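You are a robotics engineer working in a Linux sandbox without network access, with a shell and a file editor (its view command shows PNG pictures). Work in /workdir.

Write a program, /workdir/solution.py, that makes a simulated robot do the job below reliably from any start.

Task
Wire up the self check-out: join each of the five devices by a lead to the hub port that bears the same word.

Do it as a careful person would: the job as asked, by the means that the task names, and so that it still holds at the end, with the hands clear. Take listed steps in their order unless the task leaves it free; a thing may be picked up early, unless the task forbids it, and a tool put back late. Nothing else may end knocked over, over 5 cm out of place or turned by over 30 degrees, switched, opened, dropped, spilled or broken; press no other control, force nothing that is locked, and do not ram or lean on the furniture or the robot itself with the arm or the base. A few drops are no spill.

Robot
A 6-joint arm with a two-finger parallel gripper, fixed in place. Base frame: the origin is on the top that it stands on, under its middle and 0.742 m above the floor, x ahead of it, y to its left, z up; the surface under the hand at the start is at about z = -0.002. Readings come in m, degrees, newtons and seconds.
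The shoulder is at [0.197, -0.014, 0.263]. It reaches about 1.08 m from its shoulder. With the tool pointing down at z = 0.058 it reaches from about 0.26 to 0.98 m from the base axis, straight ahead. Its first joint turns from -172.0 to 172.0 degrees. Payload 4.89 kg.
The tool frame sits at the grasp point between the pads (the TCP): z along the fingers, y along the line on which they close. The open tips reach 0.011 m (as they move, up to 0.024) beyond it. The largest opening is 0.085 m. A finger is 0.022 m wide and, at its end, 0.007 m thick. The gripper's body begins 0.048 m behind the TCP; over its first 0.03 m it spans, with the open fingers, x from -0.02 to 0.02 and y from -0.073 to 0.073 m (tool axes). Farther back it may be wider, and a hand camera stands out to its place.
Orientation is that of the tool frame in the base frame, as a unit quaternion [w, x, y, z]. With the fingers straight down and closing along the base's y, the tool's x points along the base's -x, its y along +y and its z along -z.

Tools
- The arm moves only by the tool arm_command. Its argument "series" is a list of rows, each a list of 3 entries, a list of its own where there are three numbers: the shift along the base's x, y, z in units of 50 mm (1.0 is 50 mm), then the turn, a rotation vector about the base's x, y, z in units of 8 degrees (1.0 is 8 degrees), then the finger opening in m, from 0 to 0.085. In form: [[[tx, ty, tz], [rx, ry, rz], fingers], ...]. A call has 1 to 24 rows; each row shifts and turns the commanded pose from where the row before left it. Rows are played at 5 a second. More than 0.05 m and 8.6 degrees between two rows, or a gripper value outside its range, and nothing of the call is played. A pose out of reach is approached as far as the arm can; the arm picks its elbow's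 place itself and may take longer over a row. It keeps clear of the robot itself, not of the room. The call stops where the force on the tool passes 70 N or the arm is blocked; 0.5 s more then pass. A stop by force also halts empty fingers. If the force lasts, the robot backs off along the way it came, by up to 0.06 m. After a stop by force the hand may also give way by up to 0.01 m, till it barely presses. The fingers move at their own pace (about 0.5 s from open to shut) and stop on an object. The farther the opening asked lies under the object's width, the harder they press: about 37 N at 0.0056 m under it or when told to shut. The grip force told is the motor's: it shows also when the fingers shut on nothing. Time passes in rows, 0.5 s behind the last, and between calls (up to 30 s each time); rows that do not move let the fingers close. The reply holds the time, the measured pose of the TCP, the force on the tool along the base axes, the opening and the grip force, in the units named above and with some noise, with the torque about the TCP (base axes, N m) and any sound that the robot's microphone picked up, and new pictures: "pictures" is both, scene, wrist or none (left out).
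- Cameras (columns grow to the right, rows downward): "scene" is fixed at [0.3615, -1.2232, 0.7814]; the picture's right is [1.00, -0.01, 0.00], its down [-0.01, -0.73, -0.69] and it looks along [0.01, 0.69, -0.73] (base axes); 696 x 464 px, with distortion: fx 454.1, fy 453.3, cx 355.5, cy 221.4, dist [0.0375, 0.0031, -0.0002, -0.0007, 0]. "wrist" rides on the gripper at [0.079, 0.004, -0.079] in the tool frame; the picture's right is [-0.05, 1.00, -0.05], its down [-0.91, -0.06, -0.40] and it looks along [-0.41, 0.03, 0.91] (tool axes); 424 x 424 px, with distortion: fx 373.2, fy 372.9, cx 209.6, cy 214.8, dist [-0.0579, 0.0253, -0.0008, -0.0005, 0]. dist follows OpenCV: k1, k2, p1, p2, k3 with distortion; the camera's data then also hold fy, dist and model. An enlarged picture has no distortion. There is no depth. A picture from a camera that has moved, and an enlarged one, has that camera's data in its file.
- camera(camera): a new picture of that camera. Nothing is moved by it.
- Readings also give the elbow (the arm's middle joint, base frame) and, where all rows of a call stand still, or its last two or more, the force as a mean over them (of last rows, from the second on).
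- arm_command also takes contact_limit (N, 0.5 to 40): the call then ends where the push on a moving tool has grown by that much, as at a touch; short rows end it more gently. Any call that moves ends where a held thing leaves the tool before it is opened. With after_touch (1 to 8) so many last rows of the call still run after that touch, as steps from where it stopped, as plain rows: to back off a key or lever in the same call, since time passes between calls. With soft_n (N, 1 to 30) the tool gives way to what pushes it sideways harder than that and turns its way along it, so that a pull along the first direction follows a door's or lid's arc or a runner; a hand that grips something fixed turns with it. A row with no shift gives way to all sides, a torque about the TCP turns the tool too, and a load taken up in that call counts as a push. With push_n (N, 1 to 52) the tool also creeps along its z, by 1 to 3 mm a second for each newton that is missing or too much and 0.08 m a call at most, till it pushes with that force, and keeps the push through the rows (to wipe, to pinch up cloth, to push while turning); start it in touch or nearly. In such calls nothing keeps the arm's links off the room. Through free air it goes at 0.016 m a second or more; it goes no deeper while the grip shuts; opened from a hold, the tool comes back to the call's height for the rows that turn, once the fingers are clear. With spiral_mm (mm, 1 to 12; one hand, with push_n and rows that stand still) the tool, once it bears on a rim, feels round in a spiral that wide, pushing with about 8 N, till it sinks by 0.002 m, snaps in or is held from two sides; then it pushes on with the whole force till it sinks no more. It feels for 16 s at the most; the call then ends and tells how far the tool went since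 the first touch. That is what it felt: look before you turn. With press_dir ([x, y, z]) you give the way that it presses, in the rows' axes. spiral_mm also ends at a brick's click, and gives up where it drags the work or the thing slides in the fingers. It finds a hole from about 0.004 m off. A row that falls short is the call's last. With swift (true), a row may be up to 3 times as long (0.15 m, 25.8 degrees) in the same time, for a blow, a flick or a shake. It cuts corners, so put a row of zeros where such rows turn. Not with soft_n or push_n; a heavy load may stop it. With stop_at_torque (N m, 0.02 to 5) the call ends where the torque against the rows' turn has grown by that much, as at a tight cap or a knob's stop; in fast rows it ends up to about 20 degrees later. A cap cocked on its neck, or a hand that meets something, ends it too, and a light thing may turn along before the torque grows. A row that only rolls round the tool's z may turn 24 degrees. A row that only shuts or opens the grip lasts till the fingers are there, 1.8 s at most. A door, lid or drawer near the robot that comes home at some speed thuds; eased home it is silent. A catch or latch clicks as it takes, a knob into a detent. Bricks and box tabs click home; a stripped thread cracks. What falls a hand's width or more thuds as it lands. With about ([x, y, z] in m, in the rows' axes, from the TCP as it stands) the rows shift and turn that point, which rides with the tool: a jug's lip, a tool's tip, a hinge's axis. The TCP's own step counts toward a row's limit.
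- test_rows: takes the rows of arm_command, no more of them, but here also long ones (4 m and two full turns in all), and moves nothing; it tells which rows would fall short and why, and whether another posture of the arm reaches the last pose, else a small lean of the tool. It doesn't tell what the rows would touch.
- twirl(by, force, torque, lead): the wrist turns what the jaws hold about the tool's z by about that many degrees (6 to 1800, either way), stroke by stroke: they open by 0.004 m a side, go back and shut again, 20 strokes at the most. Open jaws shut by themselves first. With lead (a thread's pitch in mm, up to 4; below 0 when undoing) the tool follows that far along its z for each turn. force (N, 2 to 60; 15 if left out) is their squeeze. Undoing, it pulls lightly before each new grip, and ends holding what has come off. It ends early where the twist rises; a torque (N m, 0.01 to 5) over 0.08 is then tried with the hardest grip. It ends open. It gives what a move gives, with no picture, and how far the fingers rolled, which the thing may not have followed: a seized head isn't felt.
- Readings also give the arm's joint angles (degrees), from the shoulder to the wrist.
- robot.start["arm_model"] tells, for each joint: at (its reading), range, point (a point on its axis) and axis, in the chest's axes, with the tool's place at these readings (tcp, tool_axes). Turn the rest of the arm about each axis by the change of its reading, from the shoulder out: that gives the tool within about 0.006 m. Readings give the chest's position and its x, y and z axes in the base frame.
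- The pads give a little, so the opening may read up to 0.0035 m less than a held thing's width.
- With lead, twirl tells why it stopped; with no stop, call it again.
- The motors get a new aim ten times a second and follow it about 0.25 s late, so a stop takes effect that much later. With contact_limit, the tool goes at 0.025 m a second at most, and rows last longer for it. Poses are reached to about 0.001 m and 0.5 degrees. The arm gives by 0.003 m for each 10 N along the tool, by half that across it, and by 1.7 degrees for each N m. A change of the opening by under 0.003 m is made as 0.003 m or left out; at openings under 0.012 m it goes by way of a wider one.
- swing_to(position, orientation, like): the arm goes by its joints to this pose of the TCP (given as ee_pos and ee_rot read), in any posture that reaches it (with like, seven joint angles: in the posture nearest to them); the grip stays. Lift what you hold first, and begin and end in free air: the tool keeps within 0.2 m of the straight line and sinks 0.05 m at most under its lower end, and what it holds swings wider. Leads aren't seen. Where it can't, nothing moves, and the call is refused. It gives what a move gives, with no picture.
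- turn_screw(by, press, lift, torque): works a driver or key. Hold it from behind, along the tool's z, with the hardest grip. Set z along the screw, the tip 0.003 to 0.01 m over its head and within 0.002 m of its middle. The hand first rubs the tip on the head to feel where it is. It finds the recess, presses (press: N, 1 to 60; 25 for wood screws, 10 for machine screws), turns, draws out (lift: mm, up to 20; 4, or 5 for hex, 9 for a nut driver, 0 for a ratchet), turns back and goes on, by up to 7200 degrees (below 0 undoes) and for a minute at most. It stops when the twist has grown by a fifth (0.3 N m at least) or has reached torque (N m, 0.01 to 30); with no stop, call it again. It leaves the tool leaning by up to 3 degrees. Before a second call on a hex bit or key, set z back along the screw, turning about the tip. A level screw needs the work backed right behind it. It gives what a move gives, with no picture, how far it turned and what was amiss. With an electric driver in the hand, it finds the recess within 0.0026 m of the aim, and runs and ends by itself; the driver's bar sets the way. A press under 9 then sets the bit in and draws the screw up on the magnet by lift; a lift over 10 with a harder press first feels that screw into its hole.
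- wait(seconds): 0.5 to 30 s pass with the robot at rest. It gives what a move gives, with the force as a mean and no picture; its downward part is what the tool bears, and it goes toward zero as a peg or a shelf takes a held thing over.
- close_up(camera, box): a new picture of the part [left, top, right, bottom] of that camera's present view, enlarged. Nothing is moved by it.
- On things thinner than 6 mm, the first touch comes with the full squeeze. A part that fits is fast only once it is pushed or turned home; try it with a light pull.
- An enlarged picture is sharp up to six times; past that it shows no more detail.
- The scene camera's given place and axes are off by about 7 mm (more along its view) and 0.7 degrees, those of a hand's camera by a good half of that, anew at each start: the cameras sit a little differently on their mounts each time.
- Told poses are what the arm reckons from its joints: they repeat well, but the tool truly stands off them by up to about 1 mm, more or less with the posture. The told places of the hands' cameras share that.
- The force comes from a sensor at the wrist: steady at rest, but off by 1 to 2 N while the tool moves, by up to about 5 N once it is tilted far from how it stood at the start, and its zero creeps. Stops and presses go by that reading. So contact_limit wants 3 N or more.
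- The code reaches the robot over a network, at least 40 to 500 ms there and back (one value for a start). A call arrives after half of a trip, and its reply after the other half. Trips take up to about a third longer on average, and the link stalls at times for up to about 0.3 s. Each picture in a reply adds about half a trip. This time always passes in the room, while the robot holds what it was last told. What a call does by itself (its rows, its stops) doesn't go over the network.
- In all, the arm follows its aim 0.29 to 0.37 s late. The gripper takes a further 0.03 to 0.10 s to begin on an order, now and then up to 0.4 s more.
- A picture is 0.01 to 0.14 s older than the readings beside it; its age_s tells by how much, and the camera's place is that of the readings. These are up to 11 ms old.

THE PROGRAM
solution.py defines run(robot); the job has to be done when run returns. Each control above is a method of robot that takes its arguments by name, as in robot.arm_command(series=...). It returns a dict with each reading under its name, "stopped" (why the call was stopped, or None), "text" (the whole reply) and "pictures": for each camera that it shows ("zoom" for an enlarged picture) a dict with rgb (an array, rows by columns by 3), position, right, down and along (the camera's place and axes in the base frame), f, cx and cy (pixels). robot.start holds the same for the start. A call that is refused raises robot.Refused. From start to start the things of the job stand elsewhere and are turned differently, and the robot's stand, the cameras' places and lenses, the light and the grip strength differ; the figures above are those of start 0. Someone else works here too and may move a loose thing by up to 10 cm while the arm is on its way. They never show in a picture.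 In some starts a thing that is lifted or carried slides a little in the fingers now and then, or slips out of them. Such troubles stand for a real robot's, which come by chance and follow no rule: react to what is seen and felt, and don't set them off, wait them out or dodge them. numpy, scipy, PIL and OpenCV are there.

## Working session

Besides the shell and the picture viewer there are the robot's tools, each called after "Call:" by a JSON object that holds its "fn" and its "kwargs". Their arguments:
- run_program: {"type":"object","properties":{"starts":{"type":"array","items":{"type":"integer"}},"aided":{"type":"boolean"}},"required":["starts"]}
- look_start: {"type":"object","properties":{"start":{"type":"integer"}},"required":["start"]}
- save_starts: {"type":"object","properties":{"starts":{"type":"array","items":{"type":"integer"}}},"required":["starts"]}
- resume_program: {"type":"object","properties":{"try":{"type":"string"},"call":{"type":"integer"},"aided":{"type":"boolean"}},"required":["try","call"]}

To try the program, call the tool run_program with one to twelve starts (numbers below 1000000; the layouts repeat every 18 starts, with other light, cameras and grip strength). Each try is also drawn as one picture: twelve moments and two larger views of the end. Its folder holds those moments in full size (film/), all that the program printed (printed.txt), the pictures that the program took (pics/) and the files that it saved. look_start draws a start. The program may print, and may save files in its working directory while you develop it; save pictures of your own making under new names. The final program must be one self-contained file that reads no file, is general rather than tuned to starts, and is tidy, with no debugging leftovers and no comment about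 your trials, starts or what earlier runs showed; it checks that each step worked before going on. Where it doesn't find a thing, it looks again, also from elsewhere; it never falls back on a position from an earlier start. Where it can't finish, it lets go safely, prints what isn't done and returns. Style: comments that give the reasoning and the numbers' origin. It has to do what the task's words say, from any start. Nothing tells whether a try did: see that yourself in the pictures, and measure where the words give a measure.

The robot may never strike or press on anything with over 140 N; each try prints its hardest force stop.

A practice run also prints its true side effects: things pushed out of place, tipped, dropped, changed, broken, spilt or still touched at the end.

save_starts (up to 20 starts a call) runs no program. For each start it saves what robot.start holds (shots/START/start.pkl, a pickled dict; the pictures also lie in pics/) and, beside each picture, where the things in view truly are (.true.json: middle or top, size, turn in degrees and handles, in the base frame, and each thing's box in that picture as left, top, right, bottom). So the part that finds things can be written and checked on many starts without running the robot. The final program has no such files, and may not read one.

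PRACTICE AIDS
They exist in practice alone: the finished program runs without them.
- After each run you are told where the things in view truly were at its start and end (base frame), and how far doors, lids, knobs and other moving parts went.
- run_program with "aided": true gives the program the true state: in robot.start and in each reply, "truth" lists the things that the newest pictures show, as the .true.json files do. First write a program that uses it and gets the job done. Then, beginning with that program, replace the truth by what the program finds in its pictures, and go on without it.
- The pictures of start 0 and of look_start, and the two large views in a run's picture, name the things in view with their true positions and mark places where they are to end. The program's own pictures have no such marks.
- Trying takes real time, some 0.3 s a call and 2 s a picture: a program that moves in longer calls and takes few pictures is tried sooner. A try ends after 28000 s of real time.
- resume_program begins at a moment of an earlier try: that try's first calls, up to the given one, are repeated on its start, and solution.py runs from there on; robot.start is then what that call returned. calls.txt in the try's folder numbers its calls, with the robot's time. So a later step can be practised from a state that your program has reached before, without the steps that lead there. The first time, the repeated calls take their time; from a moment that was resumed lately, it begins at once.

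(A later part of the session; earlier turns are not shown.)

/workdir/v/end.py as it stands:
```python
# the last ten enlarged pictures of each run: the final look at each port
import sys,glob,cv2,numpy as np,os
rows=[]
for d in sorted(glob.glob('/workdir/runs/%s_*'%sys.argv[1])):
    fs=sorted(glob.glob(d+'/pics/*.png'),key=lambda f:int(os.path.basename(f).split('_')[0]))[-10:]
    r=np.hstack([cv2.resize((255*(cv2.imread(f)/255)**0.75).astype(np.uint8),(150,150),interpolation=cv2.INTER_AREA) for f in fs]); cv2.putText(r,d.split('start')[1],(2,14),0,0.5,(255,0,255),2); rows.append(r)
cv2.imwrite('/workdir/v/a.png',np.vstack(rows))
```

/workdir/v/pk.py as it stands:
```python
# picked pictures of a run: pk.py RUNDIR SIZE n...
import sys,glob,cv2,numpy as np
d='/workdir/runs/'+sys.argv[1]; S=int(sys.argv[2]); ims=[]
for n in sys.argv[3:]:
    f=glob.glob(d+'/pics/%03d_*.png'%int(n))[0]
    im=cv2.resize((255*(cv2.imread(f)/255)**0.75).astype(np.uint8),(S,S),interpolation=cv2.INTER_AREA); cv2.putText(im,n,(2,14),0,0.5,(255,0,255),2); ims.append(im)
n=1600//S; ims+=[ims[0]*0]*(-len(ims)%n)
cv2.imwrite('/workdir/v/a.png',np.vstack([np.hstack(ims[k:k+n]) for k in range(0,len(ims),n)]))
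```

```bash
cd /workdir && python3 v/end.py 061 && for s in 110814 134218; do ls runs/061_start$s; ls runs/061_start$s/pics/*.png | tail -24; tail -30 runs/061_start$s/printed.txt; done
```

```text
calls.txt
film
film.png
pics
printed.txt
solution.py
runs/061_start110814/pics/619_zoom.png
runs/061_start110814/pics/626_zoom.png
runs/061_start110814/pics/652_wrist.png
runs/061_start110814/pics/653_zoom.png
runs/061_start110814/pics/657_zoom.png
runs/061_start110814/pics/665_zoom.png
runs/061_start110814/pics/690_wrist.png
runs/061_start110814/pics/691_zoom.png
runs/061_start110814/pics/694_wrist.png
runs/061_start110814/pics/695_zoom.png
runs/061_start110814/pics/699_zoom.png
runs/061_start110814/pics/707_zoom.png
runs/061_start110814/pics/741_zoom.png
runs/061_start110814/pics/744_zoom.png
runs/061_start110814/pics/747_zoom.png
runs/061_start110814/pics/750_zoom.png
runs/061_start110814/pics/753_zoom.png
runs/061_start110814/pics/756_zoom.png
runs/061_start110814/pics/759_zoom.png
runs/061_start110814/pics/762_zoom.png
runs/061_start110814/pics/765_zoom.png
runs/061_start110814/pics/768_zoom.png
runs/061_start110814/pics/771_zoom.png
runs/061_start110814/pics/774_zoom.png
All five leads are plugged in at both ends.
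calls.txt
film
film.png
pics
printed.txt
solution.py
runs/061_start134218/pics/651_zoom.png
runs/061_start134218/pics/675_wrist.png
runs/061_start134218/pics/676_zoom.png
runs/061_start134218/pics/677_zoom.png
runs/061_start134218/pics/681_zoom.png
runs/061_start134218/pics/689_zoom.png
runs/061_start134218/pics/712_wrist.png
runs/061_start134218/pics/713_zoom.png
runs/061_start134218/pics/716_wrist.png
runs/061_start134218/pics/717_zoom.png
runs/061_start134218/pics/721_zoom.png
runs/061_start134218/pics/729_zoom.png
runs/061_start134218/pics/752_zoom.png
runs/061_start134218/pics/756_zoom.png
runs/061_start134218/pics/759_zoom.png
runs/061_start134218/pics/762_zoom.png
runs/061_start134218/pics/765_zoom.png
runs/061_start134218/pics/768_zoom.png
runs/061_start134218/pics/771_zoom.png
runs/061_start134218/pics/774_zoom.png
runs/061_start134218/pics/777_zoom.png
runs/061_start134218/pics/780_zoom.png
runs/061_start134218/pics/783_zoom.png
runs/061_start134218/pics/786_zoom.png
All five leads are plugged in at both ends.
```

View /workdir/v/a.png

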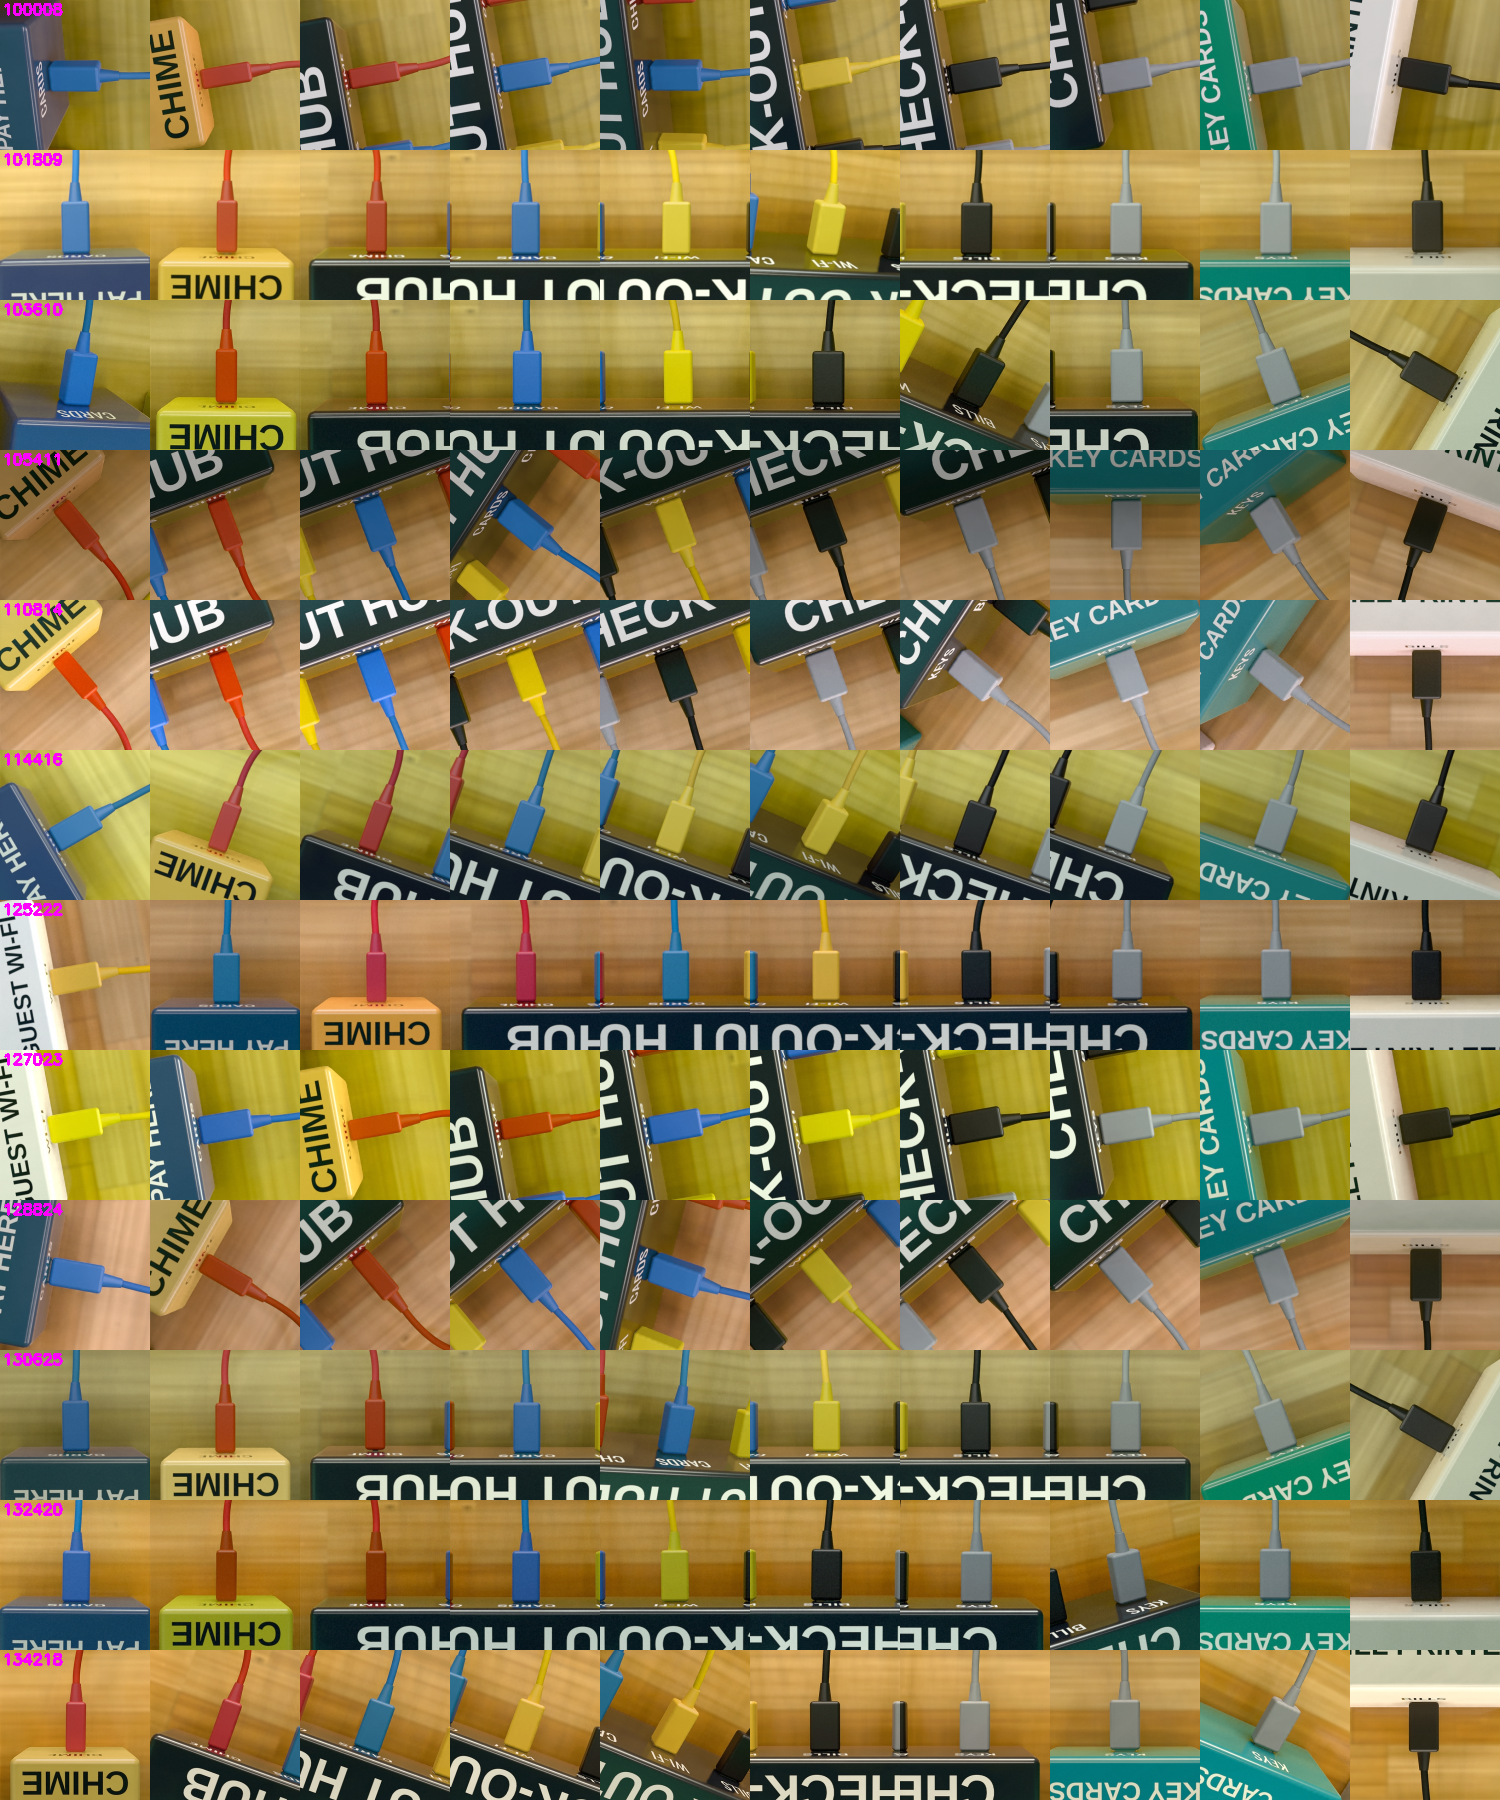

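```bash
cd /workdir && python3 v/pk.py 061_start134218 520 752 756 765 && for d in runs/061_*; do cmp $d/solution.py solution.py && echo "$d: $(cat $d/printed.txt | tr '\n' '|')"; done
```

```text
runs/061_start100008: All five leads are plugged in at both ends.|
runs/061_start101809: All five leads are plugged in at both ends.|
runs/061_start103610: found 9 ports in place of ten; looking again|All five leads are plugged in at both ends.|
runs/061_start105411: All five leads are plugged in at both ends.|
runs/061_start110814: All five leads are plugged in at both ends.|
runs/061_start114416: All five leads are plugged in at both ends.|
runs/061_start125222: All five leads are plugged in at both ends.|
runs/061_start127023: All five leads are plugged in at both ends.|
runs/061_start128824: All five leads are plugged in at both ends.|
runs/061_start130625: All five leads are plugged in at both ends.|
runs/061_start132420: All five leads are plugged in at both ends.|
runs/061_start134218: All five leads are plugged in at both ends.|
```

View /workdir/v/a.png

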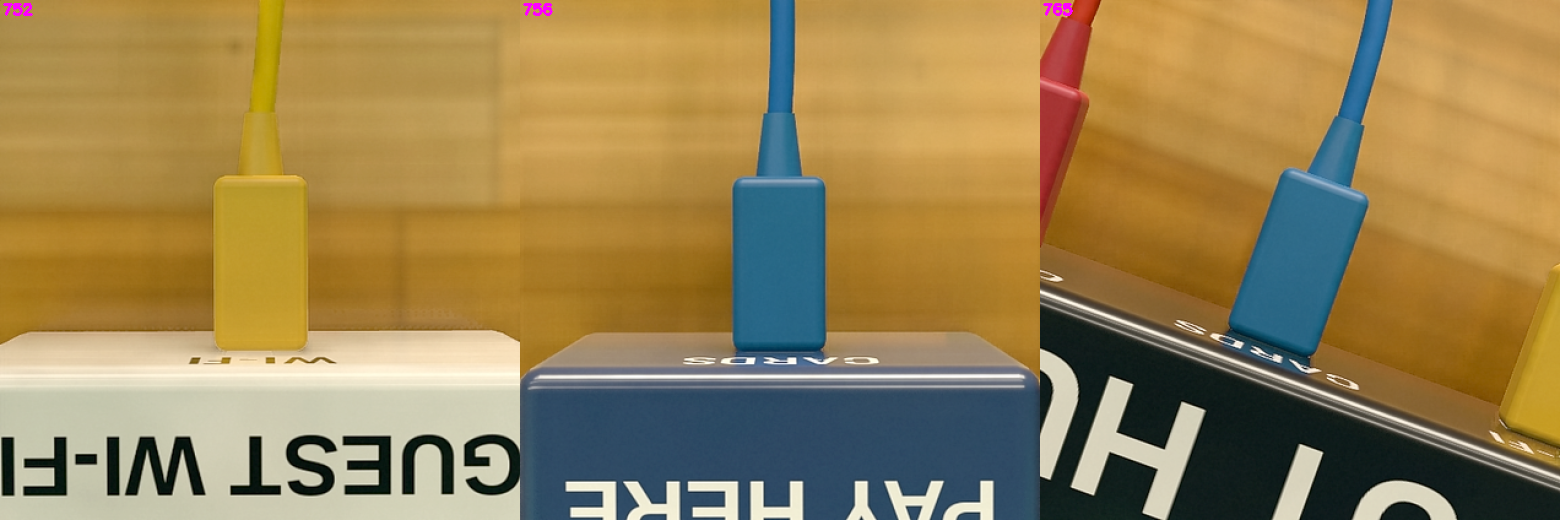

